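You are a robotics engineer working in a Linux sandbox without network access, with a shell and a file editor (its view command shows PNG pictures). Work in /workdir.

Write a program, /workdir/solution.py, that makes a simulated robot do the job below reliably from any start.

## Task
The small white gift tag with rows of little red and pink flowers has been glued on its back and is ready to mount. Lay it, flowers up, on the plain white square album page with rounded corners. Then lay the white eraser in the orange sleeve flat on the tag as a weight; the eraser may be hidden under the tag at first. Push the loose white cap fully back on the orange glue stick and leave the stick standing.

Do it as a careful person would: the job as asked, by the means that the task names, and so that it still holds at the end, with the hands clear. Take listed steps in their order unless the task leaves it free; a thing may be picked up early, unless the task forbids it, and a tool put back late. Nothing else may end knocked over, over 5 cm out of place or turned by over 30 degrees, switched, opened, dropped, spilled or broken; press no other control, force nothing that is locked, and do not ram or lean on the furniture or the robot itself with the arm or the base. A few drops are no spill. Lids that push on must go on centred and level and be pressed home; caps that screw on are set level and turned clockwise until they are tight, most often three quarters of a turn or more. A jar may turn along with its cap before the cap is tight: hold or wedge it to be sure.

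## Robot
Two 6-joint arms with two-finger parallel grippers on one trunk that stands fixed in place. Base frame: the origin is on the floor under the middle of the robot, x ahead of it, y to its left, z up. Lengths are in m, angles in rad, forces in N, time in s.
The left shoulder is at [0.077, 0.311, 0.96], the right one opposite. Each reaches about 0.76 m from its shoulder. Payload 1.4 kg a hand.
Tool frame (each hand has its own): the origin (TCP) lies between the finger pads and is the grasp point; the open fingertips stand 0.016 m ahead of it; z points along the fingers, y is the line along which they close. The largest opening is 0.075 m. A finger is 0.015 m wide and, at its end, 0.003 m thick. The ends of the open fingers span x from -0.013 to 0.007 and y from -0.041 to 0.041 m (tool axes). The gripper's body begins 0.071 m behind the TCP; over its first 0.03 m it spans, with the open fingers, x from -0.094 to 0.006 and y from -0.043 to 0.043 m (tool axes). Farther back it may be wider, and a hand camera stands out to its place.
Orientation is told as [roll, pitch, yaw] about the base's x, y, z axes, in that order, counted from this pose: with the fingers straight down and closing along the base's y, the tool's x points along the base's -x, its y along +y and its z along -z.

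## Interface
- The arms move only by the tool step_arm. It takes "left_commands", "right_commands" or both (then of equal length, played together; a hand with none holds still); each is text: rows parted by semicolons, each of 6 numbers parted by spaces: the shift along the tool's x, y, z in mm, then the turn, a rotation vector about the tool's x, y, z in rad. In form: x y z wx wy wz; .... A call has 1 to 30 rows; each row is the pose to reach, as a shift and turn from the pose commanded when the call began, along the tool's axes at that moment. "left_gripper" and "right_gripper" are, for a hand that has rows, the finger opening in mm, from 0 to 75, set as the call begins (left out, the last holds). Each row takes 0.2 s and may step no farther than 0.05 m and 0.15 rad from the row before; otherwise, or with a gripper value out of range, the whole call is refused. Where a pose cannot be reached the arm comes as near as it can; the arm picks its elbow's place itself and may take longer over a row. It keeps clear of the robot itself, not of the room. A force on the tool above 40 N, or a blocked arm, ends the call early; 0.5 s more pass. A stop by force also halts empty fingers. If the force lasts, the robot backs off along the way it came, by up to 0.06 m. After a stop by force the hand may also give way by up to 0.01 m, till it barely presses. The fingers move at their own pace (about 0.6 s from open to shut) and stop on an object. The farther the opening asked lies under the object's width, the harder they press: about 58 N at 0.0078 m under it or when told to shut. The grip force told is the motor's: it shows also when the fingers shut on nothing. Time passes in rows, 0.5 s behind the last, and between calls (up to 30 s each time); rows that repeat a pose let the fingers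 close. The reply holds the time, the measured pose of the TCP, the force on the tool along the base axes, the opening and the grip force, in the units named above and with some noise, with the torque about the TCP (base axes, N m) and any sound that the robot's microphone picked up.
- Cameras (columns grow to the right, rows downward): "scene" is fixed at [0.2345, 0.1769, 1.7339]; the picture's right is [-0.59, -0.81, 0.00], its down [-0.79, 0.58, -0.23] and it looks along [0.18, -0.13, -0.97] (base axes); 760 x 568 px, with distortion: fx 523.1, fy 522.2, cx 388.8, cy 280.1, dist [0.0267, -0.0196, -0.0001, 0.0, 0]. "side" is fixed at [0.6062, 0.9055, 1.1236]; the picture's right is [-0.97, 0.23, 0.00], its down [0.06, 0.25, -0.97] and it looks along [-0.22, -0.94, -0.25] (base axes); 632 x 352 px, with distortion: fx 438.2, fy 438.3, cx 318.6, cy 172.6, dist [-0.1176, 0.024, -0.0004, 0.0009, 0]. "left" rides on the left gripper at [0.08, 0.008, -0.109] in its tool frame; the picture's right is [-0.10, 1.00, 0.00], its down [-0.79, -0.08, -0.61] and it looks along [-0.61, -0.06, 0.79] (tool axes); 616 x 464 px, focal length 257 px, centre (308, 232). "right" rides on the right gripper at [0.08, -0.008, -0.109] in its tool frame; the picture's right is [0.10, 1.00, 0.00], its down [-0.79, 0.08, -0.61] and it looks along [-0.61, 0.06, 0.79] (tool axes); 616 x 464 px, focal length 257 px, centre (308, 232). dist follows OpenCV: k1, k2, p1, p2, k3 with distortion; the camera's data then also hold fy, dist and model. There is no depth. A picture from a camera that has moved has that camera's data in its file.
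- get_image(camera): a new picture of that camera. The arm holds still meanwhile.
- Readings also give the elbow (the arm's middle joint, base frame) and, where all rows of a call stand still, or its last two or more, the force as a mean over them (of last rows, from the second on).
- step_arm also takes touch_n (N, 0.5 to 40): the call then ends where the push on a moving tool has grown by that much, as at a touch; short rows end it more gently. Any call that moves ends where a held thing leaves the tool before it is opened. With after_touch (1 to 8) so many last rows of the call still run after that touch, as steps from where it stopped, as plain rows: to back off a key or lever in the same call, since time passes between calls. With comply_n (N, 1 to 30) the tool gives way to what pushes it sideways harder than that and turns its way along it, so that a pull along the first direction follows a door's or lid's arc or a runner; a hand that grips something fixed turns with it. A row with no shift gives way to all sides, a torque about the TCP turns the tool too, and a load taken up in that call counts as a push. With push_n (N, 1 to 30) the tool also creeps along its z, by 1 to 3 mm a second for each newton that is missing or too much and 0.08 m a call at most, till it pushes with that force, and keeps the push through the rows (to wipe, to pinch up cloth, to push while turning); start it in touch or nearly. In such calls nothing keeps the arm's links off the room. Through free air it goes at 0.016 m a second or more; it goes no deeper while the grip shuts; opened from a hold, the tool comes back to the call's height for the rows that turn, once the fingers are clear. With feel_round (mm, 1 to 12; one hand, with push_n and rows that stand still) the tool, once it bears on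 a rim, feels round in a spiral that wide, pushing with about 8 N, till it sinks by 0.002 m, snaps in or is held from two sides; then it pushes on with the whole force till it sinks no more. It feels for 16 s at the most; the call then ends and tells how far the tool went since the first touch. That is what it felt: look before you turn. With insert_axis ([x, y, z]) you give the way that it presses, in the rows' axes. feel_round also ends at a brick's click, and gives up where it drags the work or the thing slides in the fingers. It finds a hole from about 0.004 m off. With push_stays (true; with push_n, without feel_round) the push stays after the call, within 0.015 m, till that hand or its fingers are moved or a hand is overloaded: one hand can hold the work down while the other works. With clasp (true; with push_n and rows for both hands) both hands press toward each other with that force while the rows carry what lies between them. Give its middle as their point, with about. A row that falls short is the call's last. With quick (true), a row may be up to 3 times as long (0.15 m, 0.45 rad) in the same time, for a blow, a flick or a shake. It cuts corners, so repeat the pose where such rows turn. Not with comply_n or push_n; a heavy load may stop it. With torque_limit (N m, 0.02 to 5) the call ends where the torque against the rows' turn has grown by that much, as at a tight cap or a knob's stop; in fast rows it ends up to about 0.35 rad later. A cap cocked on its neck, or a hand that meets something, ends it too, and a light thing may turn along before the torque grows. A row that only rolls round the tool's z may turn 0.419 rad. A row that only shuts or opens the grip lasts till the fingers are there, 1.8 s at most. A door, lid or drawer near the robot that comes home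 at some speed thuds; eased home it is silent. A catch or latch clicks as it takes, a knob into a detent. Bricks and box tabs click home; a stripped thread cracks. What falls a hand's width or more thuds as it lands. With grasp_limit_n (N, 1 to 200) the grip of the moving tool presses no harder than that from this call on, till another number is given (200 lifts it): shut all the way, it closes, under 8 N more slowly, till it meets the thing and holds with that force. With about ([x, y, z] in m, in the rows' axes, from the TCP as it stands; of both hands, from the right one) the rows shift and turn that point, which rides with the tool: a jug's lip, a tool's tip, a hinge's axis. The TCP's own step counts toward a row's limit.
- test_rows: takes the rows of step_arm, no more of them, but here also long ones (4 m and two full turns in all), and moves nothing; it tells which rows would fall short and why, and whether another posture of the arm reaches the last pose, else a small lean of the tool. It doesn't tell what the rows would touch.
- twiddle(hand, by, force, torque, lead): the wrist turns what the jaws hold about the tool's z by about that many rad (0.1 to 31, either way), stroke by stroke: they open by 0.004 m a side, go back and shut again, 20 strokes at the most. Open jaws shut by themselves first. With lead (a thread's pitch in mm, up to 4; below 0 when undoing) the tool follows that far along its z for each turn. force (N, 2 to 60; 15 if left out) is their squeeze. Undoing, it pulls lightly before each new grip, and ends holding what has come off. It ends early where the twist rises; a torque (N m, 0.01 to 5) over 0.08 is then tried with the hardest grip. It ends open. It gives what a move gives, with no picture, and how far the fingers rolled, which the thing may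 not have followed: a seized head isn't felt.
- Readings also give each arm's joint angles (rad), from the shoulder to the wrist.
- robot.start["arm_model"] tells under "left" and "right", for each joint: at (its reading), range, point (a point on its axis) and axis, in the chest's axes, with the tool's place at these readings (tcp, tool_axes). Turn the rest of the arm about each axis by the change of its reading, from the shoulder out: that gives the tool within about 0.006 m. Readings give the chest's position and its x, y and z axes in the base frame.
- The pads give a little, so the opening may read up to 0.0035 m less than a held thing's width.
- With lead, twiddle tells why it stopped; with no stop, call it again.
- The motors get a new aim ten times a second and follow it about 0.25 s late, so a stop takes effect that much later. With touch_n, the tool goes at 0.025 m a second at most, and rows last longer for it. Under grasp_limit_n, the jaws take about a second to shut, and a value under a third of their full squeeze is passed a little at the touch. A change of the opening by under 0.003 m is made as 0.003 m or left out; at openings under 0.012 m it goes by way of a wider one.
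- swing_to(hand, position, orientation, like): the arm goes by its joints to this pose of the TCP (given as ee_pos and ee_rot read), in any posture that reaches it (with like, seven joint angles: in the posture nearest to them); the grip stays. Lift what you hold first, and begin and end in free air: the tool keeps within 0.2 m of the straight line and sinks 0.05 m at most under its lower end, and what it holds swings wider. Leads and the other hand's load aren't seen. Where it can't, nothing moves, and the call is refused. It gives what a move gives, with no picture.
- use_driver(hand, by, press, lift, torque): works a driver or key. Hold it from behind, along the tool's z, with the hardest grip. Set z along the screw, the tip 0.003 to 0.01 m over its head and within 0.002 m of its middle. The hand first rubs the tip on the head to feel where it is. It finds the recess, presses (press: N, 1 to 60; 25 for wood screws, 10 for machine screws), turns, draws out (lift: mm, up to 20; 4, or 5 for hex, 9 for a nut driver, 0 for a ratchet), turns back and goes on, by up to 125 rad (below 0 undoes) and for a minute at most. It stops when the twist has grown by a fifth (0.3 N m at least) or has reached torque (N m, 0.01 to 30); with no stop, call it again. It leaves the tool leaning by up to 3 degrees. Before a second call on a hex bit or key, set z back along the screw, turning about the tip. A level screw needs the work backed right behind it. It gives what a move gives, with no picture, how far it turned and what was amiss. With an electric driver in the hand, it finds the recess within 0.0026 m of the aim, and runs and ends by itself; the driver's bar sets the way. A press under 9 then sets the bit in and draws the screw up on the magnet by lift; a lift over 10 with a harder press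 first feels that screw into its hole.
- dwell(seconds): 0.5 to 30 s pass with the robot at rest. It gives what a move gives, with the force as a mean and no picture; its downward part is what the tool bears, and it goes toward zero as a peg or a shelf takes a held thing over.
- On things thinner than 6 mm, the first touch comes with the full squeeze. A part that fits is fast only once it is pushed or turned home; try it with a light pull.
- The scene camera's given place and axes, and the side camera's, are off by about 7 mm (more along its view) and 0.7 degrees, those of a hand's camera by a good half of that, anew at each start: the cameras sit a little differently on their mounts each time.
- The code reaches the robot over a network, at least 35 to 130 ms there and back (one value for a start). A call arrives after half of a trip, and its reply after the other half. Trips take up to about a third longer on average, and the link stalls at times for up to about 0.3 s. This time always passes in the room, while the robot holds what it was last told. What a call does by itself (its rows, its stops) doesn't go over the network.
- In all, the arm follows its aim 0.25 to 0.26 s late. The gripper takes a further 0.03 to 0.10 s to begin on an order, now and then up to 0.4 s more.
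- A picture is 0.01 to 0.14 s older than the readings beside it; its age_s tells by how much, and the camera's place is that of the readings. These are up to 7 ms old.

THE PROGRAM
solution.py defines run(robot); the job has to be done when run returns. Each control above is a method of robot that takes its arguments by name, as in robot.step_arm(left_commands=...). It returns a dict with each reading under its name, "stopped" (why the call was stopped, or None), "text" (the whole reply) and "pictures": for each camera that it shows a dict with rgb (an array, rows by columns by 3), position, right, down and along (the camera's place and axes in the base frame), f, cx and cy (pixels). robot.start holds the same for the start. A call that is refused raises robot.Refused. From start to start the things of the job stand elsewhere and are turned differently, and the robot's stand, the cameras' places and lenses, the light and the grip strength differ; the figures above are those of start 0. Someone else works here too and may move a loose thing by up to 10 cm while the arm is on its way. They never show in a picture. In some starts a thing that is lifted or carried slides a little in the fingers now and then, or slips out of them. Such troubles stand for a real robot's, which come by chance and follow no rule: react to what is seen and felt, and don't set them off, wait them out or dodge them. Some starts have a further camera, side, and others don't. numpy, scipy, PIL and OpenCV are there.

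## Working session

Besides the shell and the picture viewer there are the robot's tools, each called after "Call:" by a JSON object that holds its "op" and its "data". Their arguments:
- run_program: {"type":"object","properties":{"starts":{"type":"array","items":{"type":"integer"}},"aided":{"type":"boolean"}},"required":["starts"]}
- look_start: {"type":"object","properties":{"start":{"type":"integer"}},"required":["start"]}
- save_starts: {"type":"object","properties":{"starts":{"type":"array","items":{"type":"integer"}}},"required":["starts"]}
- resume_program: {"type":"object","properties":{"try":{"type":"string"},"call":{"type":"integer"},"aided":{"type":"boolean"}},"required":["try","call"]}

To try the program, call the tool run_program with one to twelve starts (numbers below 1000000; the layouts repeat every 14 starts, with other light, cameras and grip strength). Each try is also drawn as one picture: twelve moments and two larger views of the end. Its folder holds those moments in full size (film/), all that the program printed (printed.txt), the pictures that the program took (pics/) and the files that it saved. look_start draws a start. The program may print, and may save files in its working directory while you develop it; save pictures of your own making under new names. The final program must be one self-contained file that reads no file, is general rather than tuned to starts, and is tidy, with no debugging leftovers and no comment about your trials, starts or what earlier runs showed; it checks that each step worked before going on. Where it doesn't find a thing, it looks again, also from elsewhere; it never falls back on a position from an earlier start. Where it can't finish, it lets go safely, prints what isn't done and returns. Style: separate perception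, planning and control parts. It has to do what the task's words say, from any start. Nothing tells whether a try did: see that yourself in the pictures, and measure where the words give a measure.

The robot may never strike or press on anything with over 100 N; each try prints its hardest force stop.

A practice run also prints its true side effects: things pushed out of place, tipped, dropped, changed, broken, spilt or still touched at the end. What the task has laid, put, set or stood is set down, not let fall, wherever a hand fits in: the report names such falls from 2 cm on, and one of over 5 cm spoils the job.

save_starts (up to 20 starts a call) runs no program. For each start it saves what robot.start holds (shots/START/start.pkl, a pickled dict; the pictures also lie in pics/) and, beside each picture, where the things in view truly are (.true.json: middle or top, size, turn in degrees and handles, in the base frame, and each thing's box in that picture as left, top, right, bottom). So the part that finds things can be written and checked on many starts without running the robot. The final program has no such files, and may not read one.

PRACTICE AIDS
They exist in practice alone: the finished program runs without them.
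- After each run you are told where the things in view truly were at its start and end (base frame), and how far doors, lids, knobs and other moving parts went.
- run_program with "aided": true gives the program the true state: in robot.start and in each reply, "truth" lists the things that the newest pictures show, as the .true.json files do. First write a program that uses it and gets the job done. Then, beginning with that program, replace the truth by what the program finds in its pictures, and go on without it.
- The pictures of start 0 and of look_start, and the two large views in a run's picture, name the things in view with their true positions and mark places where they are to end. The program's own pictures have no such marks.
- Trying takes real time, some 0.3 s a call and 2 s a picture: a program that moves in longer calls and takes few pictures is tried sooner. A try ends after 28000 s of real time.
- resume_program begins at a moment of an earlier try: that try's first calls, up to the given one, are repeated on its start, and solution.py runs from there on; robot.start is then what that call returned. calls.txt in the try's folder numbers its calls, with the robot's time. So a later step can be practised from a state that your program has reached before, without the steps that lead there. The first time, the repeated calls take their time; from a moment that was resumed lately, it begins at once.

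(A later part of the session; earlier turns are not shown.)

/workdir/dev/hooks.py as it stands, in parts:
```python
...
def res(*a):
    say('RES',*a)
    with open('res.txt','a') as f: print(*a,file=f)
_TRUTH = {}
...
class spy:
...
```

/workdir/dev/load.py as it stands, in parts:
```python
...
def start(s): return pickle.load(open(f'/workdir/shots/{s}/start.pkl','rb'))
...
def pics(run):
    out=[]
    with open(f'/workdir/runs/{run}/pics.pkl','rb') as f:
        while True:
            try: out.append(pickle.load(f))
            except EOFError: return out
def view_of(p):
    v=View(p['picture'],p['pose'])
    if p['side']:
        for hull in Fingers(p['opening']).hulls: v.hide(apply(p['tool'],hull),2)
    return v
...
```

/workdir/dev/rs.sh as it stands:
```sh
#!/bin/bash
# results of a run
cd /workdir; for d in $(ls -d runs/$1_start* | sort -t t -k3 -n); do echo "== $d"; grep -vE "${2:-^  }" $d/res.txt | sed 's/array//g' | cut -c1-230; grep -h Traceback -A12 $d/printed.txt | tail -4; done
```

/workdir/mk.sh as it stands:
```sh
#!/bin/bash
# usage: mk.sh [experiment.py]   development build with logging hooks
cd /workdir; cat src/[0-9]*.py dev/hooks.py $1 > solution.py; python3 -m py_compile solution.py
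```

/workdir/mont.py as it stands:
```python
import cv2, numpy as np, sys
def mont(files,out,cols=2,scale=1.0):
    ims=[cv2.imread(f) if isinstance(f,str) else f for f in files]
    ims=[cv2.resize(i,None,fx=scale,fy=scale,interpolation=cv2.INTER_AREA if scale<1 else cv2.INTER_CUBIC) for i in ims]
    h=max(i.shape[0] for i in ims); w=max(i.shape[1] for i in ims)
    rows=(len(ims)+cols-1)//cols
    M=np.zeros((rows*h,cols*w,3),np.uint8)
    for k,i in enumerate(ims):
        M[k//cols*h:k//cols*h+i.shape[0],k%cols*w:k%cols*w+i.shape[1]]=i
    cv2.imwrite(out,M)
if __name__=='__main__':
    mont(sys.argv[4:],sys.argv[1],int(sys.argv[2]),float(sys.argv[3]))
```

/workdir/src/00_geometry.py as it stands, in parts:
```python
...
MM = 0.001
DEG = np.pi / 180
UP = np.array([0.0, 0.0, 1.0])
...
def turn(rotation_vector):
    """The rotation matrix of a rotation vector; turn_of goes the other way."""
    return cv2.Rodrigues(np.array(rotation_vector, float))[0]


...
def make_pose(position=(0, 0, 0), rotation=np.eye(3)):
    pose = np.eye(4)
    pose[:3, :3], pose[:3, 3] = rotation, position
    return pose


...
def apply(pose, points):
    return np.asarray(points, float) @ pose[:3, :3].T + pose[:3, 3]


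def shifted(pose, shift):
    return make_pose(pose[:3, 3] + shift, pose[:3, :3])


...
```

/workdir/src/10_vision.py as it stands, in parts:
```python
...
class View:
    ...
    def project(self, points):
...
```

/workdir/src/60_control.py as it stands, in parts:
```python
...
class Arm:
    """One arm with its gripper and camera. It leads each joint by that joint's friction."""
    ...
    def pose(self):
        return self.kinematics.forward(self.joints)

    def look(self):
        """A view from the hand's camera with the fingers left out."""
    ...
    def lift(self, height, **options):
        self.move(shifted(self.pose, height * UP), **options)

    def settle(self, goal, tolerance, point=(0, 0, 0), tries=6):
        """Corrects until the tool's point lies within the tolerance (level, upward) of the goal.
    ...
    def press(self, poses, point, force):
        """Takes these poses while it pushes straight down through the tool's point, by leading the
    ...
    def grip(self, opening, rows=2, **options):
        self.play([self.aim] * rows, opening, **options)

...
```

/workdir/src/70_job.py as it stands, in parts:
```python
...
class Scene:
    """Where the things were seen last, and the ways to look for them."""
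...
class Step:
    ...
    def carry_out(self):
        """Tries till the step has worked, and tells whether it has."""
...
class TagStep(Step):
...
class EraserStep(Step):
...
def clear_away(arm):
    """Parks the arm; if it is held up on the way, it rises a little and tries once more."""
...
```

Call:
{"op": "run_program", "data": {"starts": [40,41,42,43,44,45,46,47,48,49,50,51], "aided": true}}

```text
start 40: the program ran to its end; ended at 123 s after 110 calls; force stops 0; side effects: none; picture: runs/056_start40/film.png
truly, at the start (base frame, m): floral tag middle [0.549, 0.21, 0.772], turned -90.0 degrees; album page middle [0.674, -0.007, 0.76], turned -150.0 degrees; eraser middle [0.55, 0.21, 0.766], turned -90.0 degrees; glue stick middle [0.543, -0.143, 0.803], turned -72.0 degrees; glue stick cap middle [0.49, -0.2, 0.777], turned -90.0 degrees; glue core middle [0.543, -0.143, 0.823], slid to -0.0 (shut 0.0, open 0.012); glue stick knob middle [0.543, -0.143, 0.764], turned to -0.0 degrees (shut 0.0, open 720.0)
truly, at the end (base frame, m): floral tag middle [0.679, -0.01, 0.76], turned -139.0 degrees; album page middle [0.674, -0.008, 0.761], turned -150.0 degrees; eraser middle [0.68, -0.013, 0.767], turned -125.0 degrees; glue stick middle [0.544, -0.143, 0.803], turned -72.0 degrees
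truly, parts that move: glue core slides from 0 (shut) to 12 (open) mm: -0 at the start, -0 to -0 on the way, -0 at the end; glue stick knob turns from 0 (shut) to 720 (open) degrees: -0 at the start, -0 to -0 on the way, 0 at the end; clip jaw turns from 0 (shut) to 32 (open) degrees: 2 at the start, 2 to 2 on the way, 2 at the end; tag end turns from 0 (shut) to 80 (open) degrees: 0 at the start, 0 to 0 on the way, 0 at the end; tin lid turns from 0 (shut) to 115 (open) degrees: -0 at the start, -0 to -0 on the way, -0 at the end; booklet cover turns from 0 (shut) to 178 (open) degrees: -0 at the start, -0 to -0 on the way, -0 at the end; tag end turns from 0 (shut) to 80 (open) degrees: -0 at the start, -0 to -0 on the way, -0 at the end; tag end turns from 0 (shut) to 80 (open) degrees: 0 at the start, 0 to 0 on the way, -0 at the end

start 41: the program ran to its end; ended at 117 s after 110 calls; force stops 0; side effects: none; picture: runs/056_start41/film.png
truly, at the start (base frame, m): floral tag middle [0.499, 0.21, 0.772], turned -90.0 degrees; album page middle [0.559, 0.062, 0.76], turned -159.0 degrees; eraser middle [0.5, 0.21, 0.766], turned -90.0 degrees; glue stick middle [0.61, -0.207, 0.803], turned -128.0 degrees; glue stick cap middle [0.44, -0.2, 0.777], turned -90.0 degrees; glue core middle [0.61, -0.207, 0.823], slid to -0.0 (shut 0.0, open 0.012); glue stick knob middle [0.61, -0.207, 0.764], turned to -0.0 degrees (shut 0.0, open 720.0)
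truly, at the end (base frame, m): floral tag middle [0.561, 0.066, 0.761], turned -70.0 degrees; album page middle [0.559, 0.062, 0.76], turned -159.0 degrees; eraser middle [0.562, 0.06, 0.767], turned -69.0 degrees; glue stick middle [0.61, -0.207, 0.803], turned -128.0 degrees
truly, parts that move: glue core slides from 0 (shut) to 12 (open) mm: -0 at the start, -0 to -0 on the way, 0 at the end; glue stick knob turns from 0 (shut) to 720 (open) degrees: -0 at the start, -0 to -0 on the way, 0 at the end; clip jaw turns from 0 (shut) to 32 (open) degrees: 2 at the start, 2 to 2 on the way, 2 at the end; tag end turns from 0 (shut) to 80 (open) degrees: 0 at the start, 0 to 0 on the way, 0 at the end; tin lid turns from 0 (shut) to 115 (open) degrees: -0 at the start, -0 to -0 on the way, -0 at the end; booklet cover turns from 0 (shut) to 178 (open) degrees: -0 at the start, -0 to -0 on the way, -0 at the end; tag end turns from 0 (shut) to 80 (open) degrees: -0 at the start, -0 to -0 on the way, -0 at the end; tag end turns from 0 (shut) to 80 (open) degrees: 0 at the start, 0 to 0 on the way, 0 at the end

start 42: the program ran to its end; ended at 121 s after 107 calls; force stops 0; side effects: none; picture: runs/056_start42/film.png
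truly, at the start (base frame, m): floral tag middle [0.549, 0.26, 0.772], turned -90.0 degrees; album page middle [0.501, -0.004, 0.76], turned -84.0 degrees; eraser middle [0.55, 0.26, 0.766], turned -90.0 degrees; glue stick middle [0.564, -0.086, 0.803], turned 30.0 degrees; glue stick cap middle [0.49, -0.15, 0.777], turned -90.0 degrees; glue core middle [0.564, -0.086, 0.823], slid to -0.0 (shut 0.0, open 0.012); glue stick knob middle [0.564, -0.086, 0.764], turned to -0.0 degrees (shut 0.0, open 720.0)
truly, at the end (base frame, m): floral tag middle [0.511, -0.002, 0.761], turned -84.0 degrees; album page middle [0.502, -0.004, 0.76], turned -84.0 degrees; eraser middle [0.51, -0.004, 0.767], turned -84.0 degrees; glue stick middle [0.563, -0.086, 0.803], turned 30.0 degrees
truly, parts that move: glue core slides from 0 (shut) to 12 (open) mm: -0 at the start, -0 to -0 on the way, 0 at the end; glue stick knob turns from 0 (shut) to 720 (open) degrees: -0 at the start, -0 to 0.1 on the way, 0.1 at the end; clip jaw turns from 0 (shut) to 32 (open) degrees: 2 at the start, 2 to 2 on the way, 2 at the end; tag end turns from 0 (shut) to 80 (open) degrees: 0 at the start, 0 to 0 on the way, 0 at the end; tin lid turns from 0 (shut) to 115 (open) degrees: -0 at the start, -0 to -0 on the way, -0 at the end; booklet cover turns from 0 (shut) to 178 (open) degrees: -0 at the start, -0 to -0 on the way, -0 at the end; tag end turns from 0 (shut) to 80 (open) degrees: 0 at the start, 0 to 0 on the way, 0 at the end; tag end turns from 0 (shut) to 80 (open) degrees: -0 at the start, -0 to -0 on the way, -0 at the end

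start 43: the program ran to its end; ended at 123 s after 107 calls; force stops 0; side effects: none; picture: runs/056_start43/film.png
truly, at the start (base frame, m): floral tag middle [0.499, 0.26, 0.772], turned -90.0 degrees; album page middle [0.464, -0.014, 0.76], turned -2.0 degrees; eraser middle [0.5, 0.26, 0.766], turned -90.0 degrees; glue stick middle [0.477, -0.237, 0.803], turned -41.0 degrees; glue stick cap middle [0.44, -0.15, 0.777], turned -90.0 degrees; glue core middle [0.477, -0.237, 0.823], slid to -0.0 (shut 0.0, open 0.012); glue stick knob middle [0.477, -0.237, 0.764], turned to -0.0 degrees (shut 0.0, open 720.0)
truly, at the end (base frame, m): floral tag middle [0.465, -0.015, 0.761], turned -92.0 degrees; album page middle [0.464, -0.014, 0.76], turned -2.0 degrees; eraser middle [0.466, -0.017, 0.767], turned -91.0 degrees; glue stick middle [0.476, -0.237, 0.803], turned -41.0 degrees; glue stick cap middle [0.476, -0.237, 0.841], turned -103.0 degrees; glue core middle [0.476, -0.237, 0.823], slid to -0.0 (shut 0.0, open 0.012); glue stick knob middle [0.476, -0.237, 0.764], turned to -0.0 degrees (shut 0.0, open 720.0)
truly, parts that move: glue core slides from 0 (shut) to 12 (open) mm: -0 at the start, -0 to -0 on the way, -0 at the end; glue stick knob turns from 0 (shut) to 720 (open) degrees: -0 at the start, -0 to -0 on the way, -0 at the end; clip jaw turns from 0 (shut) to 32 (open) degrees: 2 at the start, 2 to 2 on the way, 2 at the end; tag end turns from 0 (shut) to 80 (open) degrees: 0 at the start, 0 to 0 on the way, 0 at the end; tin lid turns from 0 (shut) to 115 (open) degrees: -0 at the start, -0 to -0 on the way, -0 at the end; booklet cover turns from 0 (shut) to 178 (open) degrees: -0 at the start, -0 to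 -0 on the way, -0 at the end; tag end turns from 0 (shut) to 80 (open) degrees: -0 at the start, -0 to -0 on the way, -0 at the end; tag end turns from 0 (shut) to 80 (open) degrees: 0 at the start, 0 to 0 on the way, 0 at the end

start 44: the program ran to its end; ended at 120 s after 103 calls; force stops 0; side effects: none; picture: runs/056_start44/film.png
truly, at the start (base frame, m): floral tag middle [0.499, 0.26, 0.772], turned -90.0 degrees; album page middle [0.594, 0.105, 0.76], turned 44.0 degrees; eraser middle [0.5, 0.26, 0.766], turned -90.0 degrees; glue stick middle [0.596, -0.162, 0.803], turned -56.0 degrees; glue stick cap middle [0.44, -0.15, 0.777], turned -90.0 degrees; glue core middle [0.596, -0.162, 0.823], slid to -0.0 (shut 0.0, open 0.012); glue stick knob middle [0.596, -0.162, 0.764], turned to -0.0 degrees (shut 0.0, open 720.0)
truly, at the end (base frame, m): floral tag middle [0.596, 0.103, 0.761], turned -134.0 degrees; album page middle [0.594, 0.105, 0.76], turned 44.0 degrees; eraser middle [0.595, 0.1, 0.767], turned -134.0 degrees; glue stick middle [0.596, -0.162, 0.803], turned -56.0 degrees
truly, parts that move: glue core slides from 0 (shut) to 12 (open) mm: -0 at the start, -0 to -0 on the way, 0 at the end; glue stick knob turns from 0 (shut) to 720 (open) degrees: -0 at the start, -0 to 0.1 on the way, 0.1 at the end; clip jaw turns from 0 (shut) to 32 (open) degrees: 2 at the start, 2 to 2 on the way, 2 at the end; tag end turns from 0 (shut) to 80 (open) degrees: 0 at the start, 0 to 0 on the way, 0 at the end; tin lid turns from 0 (shut) to 115 (open) degrees: -0 at the start, -0 to -0 on the way, -0 at the end; booklet cover turns from 0 (shut) to 178 (open) degrees: -0 at the start, -0 to -0 on the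 way, -0 at the end; tag end turns from 0 (shut) to 80 (open) degrees: -0 at the start, -0 to -0 on the way, -0 at the end; tag end turns from 0 (shut) to 80 (open) degrees: 0 at the start, 0 to 0 on the way, 0 at the end

start 45: the program ran to its end; ended at 121 s after 107 calls; force stops 0; side effects: none; picture: runs/056_start45/film.png
truly, at the start (base frame, m): floral tag middle [0.499, 0.26, 0.772], turned -90.0 degrees; album page middle [0.531, 0.076, 0.76], turned 136.0 degrees; eraser middle [0.5, 0.26, 0.766], turned -90.0 degrees; glue stick middle [0.544, -0.124, 0.803], turned -104.0 degrees; glue stick cap middle [0.44, -0.15, 0.777], turned -90.0 degrees; glue core middle [0.544, -0.124, 0.823], slid to -0.0 (shut 0.0, open 0.012); glue stick knob middle [0.544, -0.124, 0.764], turned to -0.0 degrees (shut 0.0, open 720.0)
truly, at the end (base frame, m): floral tag middle [0.532, 0.076, 0.761], turned -133.0 degrees; album page middle [0.531, 0.076, 0.76], turned 136.0 degrees; eraser middle [0.528, 0.073, 0.767], turned -133.0 degrees; glue stick middle [0.541, -0.125, 0.803], turned -103.0 degrees
truly, parts that move: glue core slides from 0 (shut) to 12 (open) mm: -0 at the start, -0 to -0 on the way, -0 at the end; glue stick knob turns from 0 (shut) to 720 (open) degrees: -0 at the start, -0 to -0 on the way, 0 at the end; tag end turns from 0 (shut) to 80 (open) degrees: 0 at the start, 0 to 0 on the way, 0 at the end; clip jaw turns from 0 (shut) to 32 (open) degrees: 2 at the start, 2 to 2 on the way, 2 at the end; tin lid turns from 0 (shut) to 115 (open) degrees: -0 at the start, -0 to -0 on the way, -0 at the end; booklet cover turns from 0 (shut) to 178 (open) degrees: -0 at the start, -0 to -0 on the way,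 -0 at the end; tag end turns from 0 (shut) to 80 (open) degrees: 0 at the start, 0 to 0 on the way, 0 at the end; tag end turns from 0 (shut) to 80 (open) degrees: -0 at the start, -0 to -0 on the way, -0 at the end

start 46: the program ran to its end; ended at 183 s after 152 calls; force stops 0; side effects: none; picture: runs/056_start46/film.png
truly, at the start (base frame, m): floral tag middle [0.499, 0.21, 0.772], turned -90.0 degrees; album page middle [0.586, -0.077, 0.76], turned -80.0 degrees; eraser middle [0.5, 0.21, 0.766], turned -90.0 degrees; glue stick middle [0.453, -0.326, 0.803], turned -100.0 degrees; glue core middle [0.453, -0.326, 0.823], slid to -0.0 (shut 0.0, open 0.012); glue stick cap middle [0.44, -0.2, 0.777], turned -90.0 degrees; glue stick knob middle [0.453, -0.326, 0.764], turned to -0.0 degrees (shut 0.0, open 720.0); plain gift tag middle [0.683, 0.415, 0.76], turned 121.0 degrees
truly, at the end (base frame, m): floral tag middle [0.591, -0.074, 0.761], turned -91.0 degrees; album page middle [0.586, -0.077, 0.76], turned -80.0 degrees; eraser middle [0.588, -0.073, 0.767], turned -114.0 degrees; glue stick middle [0.452, -0.326, 0.803], turned -100.0 degrees; glue stick cap middle [0.452, -0.326, 0.841], turned -110.0 degrees; glue stick knob middle [0.452, -0.326, 0.764], turned to 0.0 degrees (shut 0.0, open 720.0)
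truly, parts that move: glue core slides from 0 (shut) to 12 (open) mm: -0 at the start, -0 to -0 on the way, 0 at the end; glue stick knob turns from 0 (shut) to 720 (open) degrees: -0 at the start, -0 to -0 on the way, 0 at the end; clip jaw turns from 0 (shut) to 32 (open) degrees: 2 at the start, 2 to 2 on the way, 2 at the end; tag end turns from 0 (shut) to 80 (open) degrees: 0 at the start, 0 to 0 on the way, 0 at the end; tin lid turns from 0 (shut) to 115 (open) degrees: -0 at the start, -0 to -0 on the way, -0 at the end; booklet cover turns from 0 (shut) to 178 (open) degrees: -0 at the start, -0 to -0 on the way, -0 at the end; tag end turns from 0 (shut) to 80 (open) degrees: -0 at the start, -0 to -0 on the way, -0 at the end; tag end turns from 0 (shut) to 80 (open) degrees: 0 at the start, 0 to 0 on the way, -0 at the end

start 47: the program ran to its end; ended at 141 s after 140 calls; force stops 0; side effects: none; picture: runs/056_start47/film.png
truly, at the start (base frame, m): floral tag middle [0.499, 0.21, 0.772], turned -90.0 degrees; album page middle [0.452, 0.008, 0.76], turned 45.0 degrees; eraser middle [0.5, 0.21, 0.766], turned -90.0 degrees; glue stick middle [0.591, -0.196, 0.803], turned 0.0 degrees; glue stick cap middle [0.44, -0.2, 0.777], turned -90.0 degrees; glue core middle [0.591, -0.196, 0.823], slid to -0.0 (shut 0.0, open 0.012); glue stick knob middle [0.591, -0.196, 0.764], turned to -0.0 degrees (shut 0.0, open 720.0)
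truly, at the end (base frame, m): floral tag middle [0.454, 0.009, 0.761], turned -135.0 degrees; album page middle [0.452, 0.008, 0.76], turned 45.0 degrees; eraser middle [0.451, 0.006, 0.767], turned -135.0 degrees; glue stick middle [0.59, -0.196, 0.803], turned 0.0 degrees; glue stick cap middle [0.59, -0.196, 0.841], turned -96.0 degrees
truly, parts that move: glue core slides from 0 (shut) to 12 (open) mm: -0 at the start, -0 to -0 on the way, -0 at the end; glue stick knob turns from 0 (shut) to 720 (open) degrees: -0 at the start, -0 to -0 on the way, 0 at the end; tag end turns from 0 (shut) to 80 (open) degrees: 0 at the start, 0 to 0 on the way, 0 at the end; clip jaw turns from 0 (shut) to 32 (open) degrees: 2 at the start, 2 to 2 on the way, 2 at the end; tin lid turns from 0 (shut) to 115 (open) degrees: -0 at the start, -0 to -0 on the way, -0 at the end; tag end turns from 0 (shut) to 80 (open) degrees: 0 at the start, 0 to 0 on the way, 0 at the end; tag end turns from 0 (shut) to 80 (open) degrees: -0 at the start, -0 to -0 on the way, -0 at the end; booklet cover turns from 0 (shut) to 178 (open) degrees: -0 at the start, -0 to -0 on the way, -0 at the end

start 48: the program ran to its end; ended at 152 s after 133 calls; force stops 0; side effects: none; picture: runs/056_start48/film.png
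truly, at the start (base frame, m): floral tag middle [0.499, 0.26, 0.772], turned -90.0 degrees; album page middle [0.531, -0.038, 0.76], turned 34.0 degrees; eraser middle [0.5, 0.26, 0.766], turned -90.0 degrees; glue stick middle [0.603, -0.134, 0.803], turned 88.0 degrees; glue stick cap middle [0.44, -0.15, 0.777], turned -90.0 degrees; glue core middle [0.603, -0.134, 0.823], slid to -0.0 (shut 0.0, open 0.012); glue stick knob middle [0.603, -0.134, 0.764], turned to -0.0 degrees (shut 0.0, open 720.0)
truly, at the end (base frame, m): floral tag middle [0.532, -0.038, 0.761], turned -145.0 degrees; album page middle [0.531, -0.038, 0.76], turned 34.0 degrees; eraser middle [0.529, -0.039, 0.767], turned -143.0 degrees; glue stick middle [0.601, -0.136, 0.803], turned 88.0 degrees
truly, parts that move: glue core slides from 0 (shut) to 12 (open) mm: -0 at the start, -0 to -0 on the way, -0 at the end; glue stick knob turns from 0 (shut) to 720 (open) degrees: -0 at the start, -0 to -0 on the way, -0 at the end; clip jaw turns from 0 (shut) to 32 (open) degrees: 2 at the start, 2 to 2 on the way, 2 at the end; tag end turns from 0 (shut) to 80 (open) degrees: 0 at the start, 0 to 0 on the way, 0 at the end; tin lid turns from 0 (shut) to 115 (open) degrees: -0 at the start, -0 to -0 on the way, -0 at the end; booklet cover turns from 0 (shut) to 178 (open) degrees: -0 at the start, -0 to -0 on the way, -0 at the end; tag end turns from 0 (shut) to 80 (open) degrees: -0 at the start, -0 to -0 on the way, -0 at the end; tag end turns from 0 (shut) to 80 (open) degrees: 0 at the start, 0 to 0 on the way, 0 at the end

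start 49: the program ran to its end; ended at 130 s after 112 calls; force stops 0; side effects: none; picture: runs/056_start49/film.png
truly, at the start (base frame, m): floral tag middle [0.499, 0.21, 0.772], turned -90.0 degrees; album page middle [0.446, 0.028, 0.76], turned 34.0 degrees; eraser middle [0.5, 0.21, 0.766], turned -90.0 degrees; glue stick middle [0.515, -0.344, 0.803], turned -141.0 degrees; glue stick cap middle [0.44, -0.2, 0.777], turned -90.0 degrees; glue core middle [0.515, -0.344, 0.823], slid to -0.0 (shut 0.0, open 0.012); glue stick knob middle [0.515, -0.344, 0.764], turned to -0.0 degrees (shut 0.0, open 720.0)
truly, at the end (base frame, m): floral tag middle [0.448, 0.023, 0.761], turned -148.0 degrees; album page middle [0.446, 0.028, 0.76], turned 34.0 degrees; eraser middle [0.446, 0.02, 0.767], turned -148.0 degrees; glue stick middle [0.512, -0.344, 0.803], turned -141.0 degrees; glue stick cap middle [0.512, -0.344, 0.841], turned -112.0 degrees; glue core middle [0.512, -0.344, 0.823], slid to -0.0 (shut 0.0, open 0.012); glue stick knob middle [0.512, -0.344, 0.764], turned to 0.0 degrees (shut 0.0, open 720.0)
truly, parts that move: glue core slides from 0 (shut) to 12 (open) mm: -0 at the start, -0 to -0 on the way, -0 at the end; glue stick knob turns from 0 (shut) to 720 (open) degrees: -0 at the start, -0 to -0 on the way, 0 at the end; tag end turns from 0 (shut) to 80 (open) degrees: 0 at the start, 0 to 0 on the way, 0 at the end; tin lid turns from 0 (shut) to 115 (open) degrees: -0 at the start, -0 to -0 on the way, -0 at the end; booklet cover turns from 0 (shut) to 178 (open) degrees: -0 at the start, -0 to -0 on the way, -0 at the end; tag end turns from 0 (shut) to 80 (open) degrees: -0 at the start, -0 to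 -0 on the way, -0 at the end; tag end turns from 0 (shut) to 80 (open) degrees: 0 at the start, 0 to 0 on the way, 0 at the end; tag end turns from 0 (shut) to 80 (open) degrees: -0 at the start, -0 to -0 on the way, -0 at the end

start 50: the program ran to its end; ended at 117 s after 113 calls; force stops 0; side effects: none; picture: runs/056_start50/film.png
truly, at the start (base frame, m): floral tag middle [0.549, 0.21, 0.772], turned -90.0 degrees; album page middle [0.571, 0.095, 0.76], turned 118.0 degrees; eraser middle [0.55, 0.21, 0.766], turned -90.0 degrees; glue stick middle [0.464, -0.254, 0.803], turned 128.0 degrees; glue core middle [0.464, -0.254, 0.823], slid to -0.0 (shut 0.0, open 0.012); glue stick cap middle [0.49, -0.2, 0.777], turned -90.0 degrees; glue stick knob middle [0.464, -0.254, 0.764], turned to -0.0 degrees (shut 0.0, open 720.0)
truly, at the end (base frame, m): floral tag middle [0.574, 0.1, 0.761], turned -62.0 degrees; album page middle [0.571, 0.095, 0.76], turned 118.0 degrees; eraser middle [0.575, 0.096, 0.767], turned -60.0 degrees; glue stick middle [0.463, -0.254, 0.803], turned 128.0 degrees; glue stick cap middle [0.463, -0.254, 0.841], turned -121.0 degrees; glue core middle [0.463, -0.254, 0.823], slid to 0.0 (shut 0.0, open 0.012); glue stick knob middle [0.463, -0.254, 0.764], turned to 0.0 degrees (shut 0.0, open 720.0)
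truly, parts that move: glue core slides from 0 (shut) to 12 (open) mm: -0 at the start, -0 to -0 on the way, 0 at the end; glue stick knob turns from 0 (shut) to 720 (open) degrees: -0 at the start, -0 to -0 on the way, 0 at the end; clip jaw turns from 0 (shut) to 32 (open) degrees: 2 at the start, 2 to 2 on the way, 2 at the end; tag end turns from 0 (shut) to 80 (open) degrees: 0 at the start, 0 to 0 on the way, 0 at the end; tin lid turns from 0 (shut) to 115 (open) degrees: -0 at the start, -0 to -0 on the way, -0 at the end; booklet cover turns from 0 (shut) to 178 (open) degrees: -0 at the start, -0 to -0 on the way, -0 at the end; tag end turns from 0 (shut) to 80 (open) degrees: -0 at the start, -0 to -0 on the way, -0 at the end; tag end turns from 0 (shut) to 80 (open) degrees: 0 at the start, 0 to 0 on the way, 0 at the end

start 51: the program ran to its end; ended at 120 s after 109 calls; force stops 0; side effects: none; picture: runs/056_start51/film.png
truly, at the start (base frame, m): floral tag middle [0.449, 0.26, 0.772], turned -90.0 degrees; album page middle [0.499, 0.016, 0.76], turned 67.0 degrees; eraser middle [0.45, 0.26, 0.766], turned -90.0 degrees; glue stick middle [0.445, -0.126, 0.803], turned -148.0 degrees; glue core middle [0.445, -0.126, 0.823], slid to -0.0 (shut 0.0, open 0.012); glue stick cap middle [0.39, -0.15, 0.777], turned -90.0 degrees; glue stick knob middle [0.445, -0.126, 0.764], turned to -0.0 degrees (shut 0.0, open 720.0); plain gift tag middle [0.633, 0.465, 0.76], turned 121.0 degrees
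truly, at the end (base frame, m): floral tag middle [0.5, 0.016, 0.761], turned -115.0 degrees; album page middle [0.499, 0.016, 0.76], turned 67.0 degrees; eraser middle [0.499, 0.014, 0.767], turned -114.0 degrees; glue stick middle [0.444, -0.127, 0.803], turned -147.0 degrees; glue stick cap middle [0.444, -0.127, 0.841], turned -88.0 degrees; glue core middle [0.444, -0.127, 0.823], slid to -0.0 (shut 0.0, open 0.012); plain gift tag middle [0.633, 0.465, 0.76], turned 121.0 degrees; rubber stamp middle [0.65, -0.46, 0.792], turned -80.0 degrees
truly, parts that move: glue core slides from 0 (shut) to 12 (open) mm: -0 at the start, -0 to -0 on the way, -0 at the end; glue stick knob turns from 0 (shut) to 720 (open) degrees: -0 at the start, -0 to -0 on the way, -0 at the end; clip jaw turns from 0 (shut) to 32 (open) degrees: 2 at the start, 2 to 2 on the way, 2 at the end; tag end turns from 0 (shut) to 80 (open) degrees: 0 at the start, 0 to 0 on the way, 0 at the end; tin lid turns from 0 (shut) to 115 (open) degrees: -0 at the start, -0 to -0 on the way, -0 at the end; booklet cover turns from 0 (shut) to 178 (open) degrees: -0 at the start, -0 to -0 on the way, -0 at the end; tag end turns from 0 (shut) to 80 (open) degrees: -0 at the start, -0 to -0 on the way, -0 at the end; tag end turns from 0 (shut) to 80 (open) degrees: 0 at the start, 0 to 0 on the way, 0 at the end
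```

```bash
cd /workdir; dev/rs.sh 056 '^  (seat|over|eraser z|capped)|^END'; grep -n "PIC\|RES" runs/056_start40/dev.txt | cut -c1-120 | head -30
```

```text
== runs/056_start40
tag on page [ 4.18 -2.82] 12 ('true', ([ 5., -2.,  1.]), -139.0, -150.0)
SLID [-0.8   0.39 -0.55 -1.23 -3.71 -0.04]
  rests
eraser [ 1.62 -0.38  1.01] ('true', ([ 1., -3.,  7.]), -125.0, -139.0)
== runs/056_start41
tag on page [2.84 1.93] 0 ('true', ([2., 4., 1.]), -70.0, -159.0)
eraser [-0.22 -3.47  0.53] ('true', ([ 1., -6.,  6.]), -69.0, -70.0)
== runs/056_start42
tag on page [ 9.28 -1.09] 1 ('true', ([9., 2., 1.]), -84.0, -84.0)
eraser [-1.84  1.22  1.67] ('true', ([-1., -2.,  6.]), -84.0, -84.0)
== runs/056_start43
tag on page [ 1.29 -2.99] 1 ('true', ([ 1., -1.,  1.]), -92.0, -2.0)
eraser [0.17 0.38 2.37] ('true', ([ 1., -2.,  6.]), -91.0, -92.0)
SLID [ 0.32  0.13 -0.57 -0.44 -2.59  0.23]
== runs/056_start44
tag on page [ 0.23 -3.15] 2 ('true', ([ 2., -2.,  1.]), -134.0, 44.0)
SLID [ 2.51  0.11  1.26 -0.21  2.01 -0.37]
eraser [ 0.77 -1.07  0.61] ('true', ([-1., -3.,  6.]), -134.0, -134.0)
== runs/056_start45
tag on page [-0.85 -1.6 ] 1 ('true', ([1., 0., 1.]), -133.0, 136.0)
eraser [-1.14 -0.52  1.71] ('true', ([-4., -3.,  6.]), -133.0, -133.0)
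== runs/056_start46
TROUBLE the album page is no longer in its place tag[607,-66,799]-149/31 page[586,-77,760]-80/0 eraser[500,210,766]-90/0 stick[453,-326,803]-100/0 cap[440,-200,777]-90/0
tag on page [5.35 1.3 ] -10 ('true', ([5., 3., 1.]), -91.0, -80.0)
TROUBLE the eraser is no longer in its place tag[591,-74,761]-91/0 page[586,-77,760]-80/0 eraser[553,154,766]-90/0 stick[453,-326,803]-100/0 cap[440,-200,777]-90/0
TROUBLE the left arm did not get through (stopped in row 6 (left hand): the held thing left the tool; the commanded pose is now the measured one) tag[591,-74,761]-91/0 page[586,-77,760]-80/0 eraser[552,155,784]-89/0 stick[453,-326
eraser [-3.33  2.8   0.8 ] ('true', ([-3.,  1.,  6.]), -114.0, -91.0)
== runs/056_start47
tag on page [ 0.62 -0.82] 0 ('true', ([2., 1., 1.]), -135.0, 45.0)
eraser [-0.74  0.39  1.49] ('true', ([-3., -3.,  6.]), -135.0, -135.0)
== runs/056_start48
tag on page [-1.07 -1.64] 3 ('true', ([1., 0., 1.]), -145.0, 34.0)
eraser [-0.07  0.98  0.91] ('true', ([-3., -1.,  6.]), -143.0, -145.0)
== runs/056_start49
tag on page [ 0.5  -6.36] -2 ('true', ([ 2., -5.,  1.]), -148.0, 34.0)
TROUBLE the eraser has moved tag[448,23,761]-148/0 page[446,28,760]34/0 eraser[451,148,766]-92/0 stick[515,-344,803]-141/0 cap[440,-200,777]-90/0
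eraser [-0.67 -0.18  1.5 ] ('true', ([-2., -3.,  6.]), -148.0, -148.0)
== runs/056_start50
tag on page [3.97 2.99] 2 ('true', ([3., 5., 1.]), -62.0, 118.0)
eraser [-0.39 -1.23  0.97] ('true', ([ 1., -4.,  6.]), -60.0, -62.0)
== runs/056_start51
tag on page [-0.13 -1.85] -1 ('true', ([1., 0., 1.]), -115.0, 67.0)
eraser [ 1.4  -0.19  0.27] ('true', ([-1., -2.,  6.]), -114.0, -115.0)
3:    PIC 0 scene
11:    PIC 1 left
19:    PIC 2 left
27:    PIC 3 left
35:    PIC 4 left
37:    PIC 5 scene
41:    PIC 6 left
47:    PIC 7 left
60:    PIC 8 left
65:    PIC 9 left
67:RES tag on page [ 4.18 -2.82] 12 ('true', array([ 5., -2.,  1.]), -139.0, -150.0)
71:    PIC 10 left
76:    PIC 11 left
82:    PIC 12 left
90:    PIC 13 left
94:    PIC 14 left
99:RES   eraser z [ 4.15  1.59 26.16] (array([ 3.,  2., 25.]),)
101:    PIC 15 left
103:RES SLID [-0.8   0.39 -0.55 -1.23 -3.71 -0.04]
107:RES   eraser z [ 1.55  0.63 10.54] (array([1., 0., 9.]),)
112:RES   rests
118:    PIC 16 left
123:RES eraser [ 1.62 -0.38  1.01] ('true', array([ 1., -3.,  7.]), -125.0, -139.0)
128:    PIC 17 scene
133:    PIC 18 right
138:    PIC 19 right
143:    PIC 20 right
150:    PIC 21 right
155:    PIC 22 right
158:    PIC 23 right
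```

```bash
cd /workdir; sed -n 88,128p runs/056_start40/dev.txt | cut -c1-200; cd dev; cat > /tmp/w.py <<'E'
import sys; sys.path.insert(0,'/workdir/dev')
from load import *
P=pics('056_start40'); ims=[]
for k,p in enumerate(P[:19]):
    print(k,[(n.split()[-1],t['centre'],t.get('tilt')) for n,t in p['truth'].items() if n in('floral tag','album page','eraser')])
for k in (9,14,15,16):
    p=P[k]; v=view_of(p); c=v.project(np.array(p['truth']['album page']['centre'])).round().astype(int)
    im=p['picture']['rgb'][...,::-1]; ims.append(cv2.resize(im[max(0,c[1]-70):c[1]+70,c[0]-100:c[0]+100],(600,420),interpolation=cv2.INTER_CUBIC))
mont(ims,'/workdir/v/a.png',2,1)
E
python3 /tmp/w.py
```

```text
    l t 54.1 p [538.8 211.3 774.6] lag [-1.4 -0.2 -5. ] lead [  1.  13.   2. -10.  -2.  -3.] F [-1.   2.   2.3] w 61.1 g 15.3  
    l t 55.7 p [537.9 212.  793.3] lag [ 3.5 -1.3  7.8] lead [  1. -14.  -6.   5.   2.   3.] F [ 0.4  0.8 -3.3] w 61.1 g 15.4  
    PIC 13 left
    held 0.22 [0.73, 0.67, 0.67] [-0.54  0.31 -0.35  0.26 -0.8   0.17]
  plan lay the eraser score 0.43 [(-35, 37)]
    l t 61.1 p [668.   -2.1 798.5] lag [-2.2 -3.4 -5. ] lead [ 6. 12. -9.  4. -3. -7.] F [-4.   2.2  1. ] w 61.1 g 14.8  
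    PIC 14 left
    held 0.09 [0.42, 0.6, 0.6] [ 1.7  -0.08  1.2   0.16 -0.79  0.08]
    fits album page [(0.91, 1.0, 1), (0.91, 1.0, 1), (0.91, 1.0, 1)]
    level miss -1.2 [0.25 0.06] errors [-0.   0.4  0.2  0.5  0.1  1.4  2.   2.7  2.4]
  track album page [-0.64 -1.84 -0.   -0.15 -0.12 -0.18]
RES   eraser z [ 4.15  1.59 26.16] (array([ 3.,  2., 25.]),)
    l t 62.6 p [665.4  -3.4 780.9] lag [-0.3 -2.3 -3.7] lead [  4.  15. -18.   6.   4.  -0.] F [-8.   3.8  1.5] w 61.1 g 15.0  
    PIC 15 left
    held 0.27 [0.61, 0.61, 0.61] [-0.8   0.39 -0.55 -1.23 -3.71 -0.04]
RES SLID [-0.8   0.39 -0.55 -1.23 -3.71 -0.04]
    fits album page [(0.94, 0.63, 1), (0.94, 0.63, 1), (0.94, 0.63, 1)]
    level miss 0.1 [0.09 0.17] errors [-0.   0.3  0.2  0.6  0.2  1.4  2.   2.7  2.7]
  track album page [-0.14 -0.21 -0.   -0.01 -0.06 -0.08]
RES   eraser z [ 1.55  0.63 10.54] (array([1., 0., 9.]),)
    l t 63.6 p [669.7  -6.5 781. ] lag [ -5.1  -1.4 -12.2] lead [  4.  27. -22.  20.  -3.   1.] F [-9.2  4.8  2.9] w 61.1 g 14.9  
    l t 64.4 p [670.3  -6.4 781.2] lag [ -5.2  -0.6 -12.7] lead [  4.  31. -30.  29.  -1.  -3.] F [ 1.3 -0.1  1.7] w 61.1 g 14.8  
    l t 65.2 p [670.4  -6.6 780.8] lag [ -5.5  -0.7 -12.3] lead [ 4. 20. -7. 13. -1.  4.] F [-12.9   7.5   2.7] w 61.1 g 14.6  
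    l t 65.9 p [670.8  -7.2 788.9] lag [-0.1 -2.9  7.5] lead [  4. -20.  19. -10.   0.   1.] F [ 9.6 -4.5 -0.9] w 61.1 g 14.6  
RES   rests
    l t 66.9 p [672.4  -8.2 781.3] lag [ -7.1   1.4 -11. ] lead [  4.  20. -24.  47.   7.   6.] F [10.3 -3.9 -0.6] w 61.1 g 14.8  
    l t 67.7 p [670.7  -6.8 780.9] lag [ -5.2   0.6 -10.9] lead [  4.  24. -26.  33.   6.   4.] F [-6.6  3.7  1.7] w 61.1 g 14.8  
    l t 68.4 p [670.5  -7.2 780.7] lag [ -5.3   0.3 -10.7] lead [ 4. 16. -6. 18.  5.  4.] F [-13.3   6.5   2. ] w 61.1 g 15.2  
    l t 70.8 p [672.   -6.4 782.3] lag [ -6.7  -0.5 -12.3] lead [ 6. 17. -6. 22.  6.  5.] F [-0.7 -0.5 -0.2] w 74.9 g 0.1  
    l t 73.0 p [674.8  -7.8 844.3] lag [-1.   0.6 -1.3] lead [ -0. -15.  33. -15.  -1.  -1.] F [-2.2  1.7 -0.8] w 74.9 g 0.1  
    PIC 16 left
    fits eraser [(0.72, 1.0, 1), (0.72, 1.0, 1), (0.72, 1.0, 1)]
    fits album page [(0.96, 0.6, 1), (0.96, 0.6, 1), (0.96, 0.6, 1)]
    level miss -0.8 [-0.05 -0.16] errors [-0.   0.4  0.2  0.5  0.2  1.3  2.   2.7  2.2]
  track album page [1.67 1.28 0.01 0.08 0.15 0.1 ]
RES eraser [ 1.62 -0.38  1.01] ('true', array([ 1., -3.,  7.]), -125.0, -139.0)
    l t 74.7 p [657.4   1.5 899.9] lag [-0.8  0.3  9. ] lead [  0. -18.   5.   5.  -1.  -0.] F [ 9.6 -4.7 -0.4] w 74.9 g 0.1  
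    l t 76.2 p [ 271.4  469.7 1000.1] lag [-1.4  0.3 -0.1] lead [-5. -8.  9. -5. -3. -3.] F [5.4 1.7 2.1] w 74.9 g 0.0  
    l t 76.9 p [270.7 470.1 999.8] lag [-0.7 -0.1  0.2] lead [-3. -7.  6. -5. -4. -1.] F [2.3 1.6 1.7] w 74.9 g 0.1  
    r t 78.0 p [ 270.8 -470.7  999.1] lag [-0.8  0.7  0.9] lead [-1. -5.  2.  2. -3. -3.] F [ 1.3 -1.4  0.3] w 41.9 g 0.0  
    PIC 17 scene
0 [('tag', [0.549, 0.21, 0.772], 0), ('page', [0.674, -0.007, 0.76], 0), ('eraser', [0.55, 0.21, 0.766], 0)]
1 [('tag', [0.549, 0.21, 0.772], 0), ('page', [0.674, -0.007, 0.76], 0), ('eraser', [0.55, 0.21, 0.766], 0)]
2 [('tag', [0.549, 0.21, 0.772], 0), ('page', [0.674, -0.007, 0.76], 0), ('eraser', [0.55, 0.21, 0.766], 0)]
3 [('tag', [0.549, 0.21, 0.772], 0), ('page', [0.674, -0.007, 0.76], 0), ('eraser', [0.55, 0.21, 0.766], 0)]
4 [('tag', [0.555, 0.209, 0.8], 31), ('page', [0.674, -0.007, 0.76], 0), ('eraser', [0.55, 0.21, 0.766], 0)]
5 [('tag', [0.555, 0.209, 0.8], 31), ('page', [0.674, -0.007, 0.76], 0), ('eraser', [0.55, 0.21, 0.766], 0)]
6 [('tag', [0.673, 0.001, 0.796], 31), ('page', [0.674, -0.007, 0.76], 0), ('eraser', [0.55, 0.21, 0.766], 0)]
7 [('tag', [0.682, -0.007, 0.783], 31), ('page', [0.674, -0.007, 0.76], 0), ('eraser', [0.55, 0.21, 0.766], 0)]
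8 [('tag', [0.679, -0.01, 0.761], 0), ('page', [0.674, -0.008, 0.76], 0), ('eraser', [0.55, 0.21, 0.766], 0)]
9 [('tag', [0.679, -0.01, 0.761], 0), ('page', [0.674, -0.008, 0.76], 0), ('eraser', [0.55, 0.21, 0.766], 0)]
10 [('tag', [0.679, -0.01, 0.761], 0), ('page', [0.674, -0.008, 0.76], 0), ('eraser', [0.55, 0.21, 0.766], 0)]
11 [('tag', [0.679, -0.01, 0.761], 0), ('page', [0.674, -0.008, 0.76], 0), ('eraser', [0.55, 0.21, 0.766], 0)]
12 [('tag', [0.679, -0.01, 0.761], 0), ('page', [0.674, -0.008, 0.76], 0), ('eraser', [0.55, 0.21, 0.766], 0)]
13 [('tag', [0.679, -0.01, 0.761], 0), ('page', [0.674, -0.008, 0.76], 0), ('eraser', [0.549, 0.211, 0.784], 1)]
14 [('tag', [0.679, -0.01, 0.761], 0), ('page', [0.674, -0.008, 0.76], 0), ('eraser', [0.677, -0.006, 0.785], 9)]
15 [('tag', [0.679, -0.01, 0.761], 0), ('page', [0.674, -0.008, 0.76], 0), ('eraser', [0.675, -0.008, 0.769], 10)]
16 [('tag', [0.679, -0.01, 0.76], 0), ('page', [0.674, -0.008, 0.761], 0), ('eraser', [0.68, -0.013, 0.767], 0)]
17 [('tag', [0.679, -0.01, 0.76], 0), ('page', [0.674, -0.008, 0.761], 0), ('eraser', [0.68, -0.013, 0.767], 0)]
18 [('tag', [0.679, -0.01, 0.76], 0), ('page', [0.674, -0.008, 0.761], 0), ('eraser', [0.68, -0.013, 0.767], 0)]
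```

View /workdir/v/a.png

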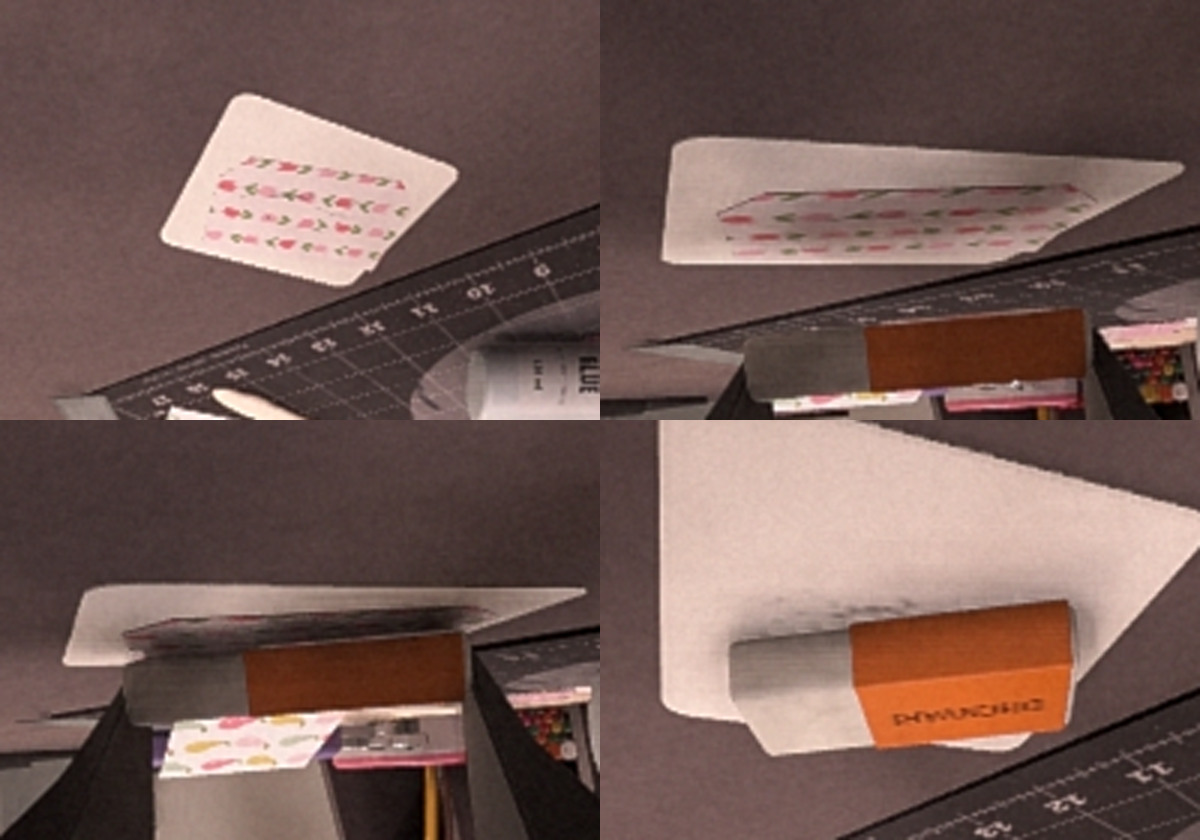

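```bash
cd /workdir; grep -h "eraser z" runs/0{35,36,56}_start*/res.txt | sed 's/array//g;s/[][(),]/ /g' | awk 'NR%1==0{print $5,$8}' | awk '$1<22' | sort -n | tr '\n' ';'; echo; grep -c rests runs/0{35,36,56}_start*/res.txt | grep -v ':0'
cat > dev/x15.py <<'E'

# what drops and presses of the eraser do to the tag on the page
def zs(arm):
    arm.look(); return [(n.split()[-1], round(_TRUTH[n]['centre'][2]*1e3), _TRUTH[n]['tilt']) for n in ('floral tag','album page','eraser')]
def flipped(): return _TRUTH['floral tag']['centre'][2] < _TRUTH['album page']['centre'][2]
_rel=EraserStep.release
def release(s):
    arm=s.arm; base=shifted(arm.pose,(0.7608-(arm.pose@arm.load)[2,3])*UP); mode=int(abs(arm.robot.start['left_ee_pos'][0])*1e4)%3
    pt=arm.load[:3,3].copy(); res('mode',mode,zs(arm))
    for h in (4,7,10,14,19):
        arm.settle(shifted(base,h*MM*UP),(2*MM,1*MM)); a=zs(arm); arm.grip(75*MM,4); res(' drop',h,a[2],zs(arm))
        if flipped(): return
        arm.settle(shifted(base,.5*MM*UP),(1.5*MM,1*MM)); arm.grip(0,6,grasp_limit_n=15)
        if flipped(): return
    c=apply(base,pt)
    for tilt in (0,8):
        R=turn(base[:3,1]*tilt*DEG); pose=make_pose(c-R@base[:3,:3]@pt+tilt*.2*MM*UP,R@base[:3,:3])
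        arm.settle(shifted(pose,4*MM*UP),(2*MM,1*MM)); arm.settle(pose,(2*MM,1*MM),tries=1)
        for f in (0.5,1,1.5,2,3,4,6):
            arm.press([pose],pt,f); a=zs(arm); arm.lift(5*MM,pace=.003,hold=1); res(' press',tilt,f,a,zs(arm))
            if flipped(): return
            arm.settle(pose,(2*MM,1*MM),tries=1)
EraserStep.release=release
EraserStep.inspect=lambda s:None
def run(robot):
    robot = spy(robot)
    scene, left, right = Scene(robot), Arm(robot, "left"), Arm(robot, "right")
    clear_away(right); t=TagStep(scene, left); t.carry_out(); EraserStep.TRIES=2; EraserStep(scene,left,t.laid).carry_out()
E
./mk.sh dev/x15.py
```

```text
8.11 9.;10.54 9.;10.66 11.;11.02 11.;11.2 11.;11.5 12.;11.55 11.;11.61 12.;11.77 12.;11.84 12.;11.88 12.;12.24 13.;12.32 12.;12.44 13.;12.51 13.;12.71 13.;12.85 12.;12.98 13.;13.13 14.;13.18 14.;13.19 13.;13.28 13.;13.67 13.;13.8 15.;14.11 15.;14.32 14.;14.37 15.;14.51 15.;14.68 16.;14.7 15.;15.18 15.;15.23 15.;
runs/056_start40/res.txt:1
```

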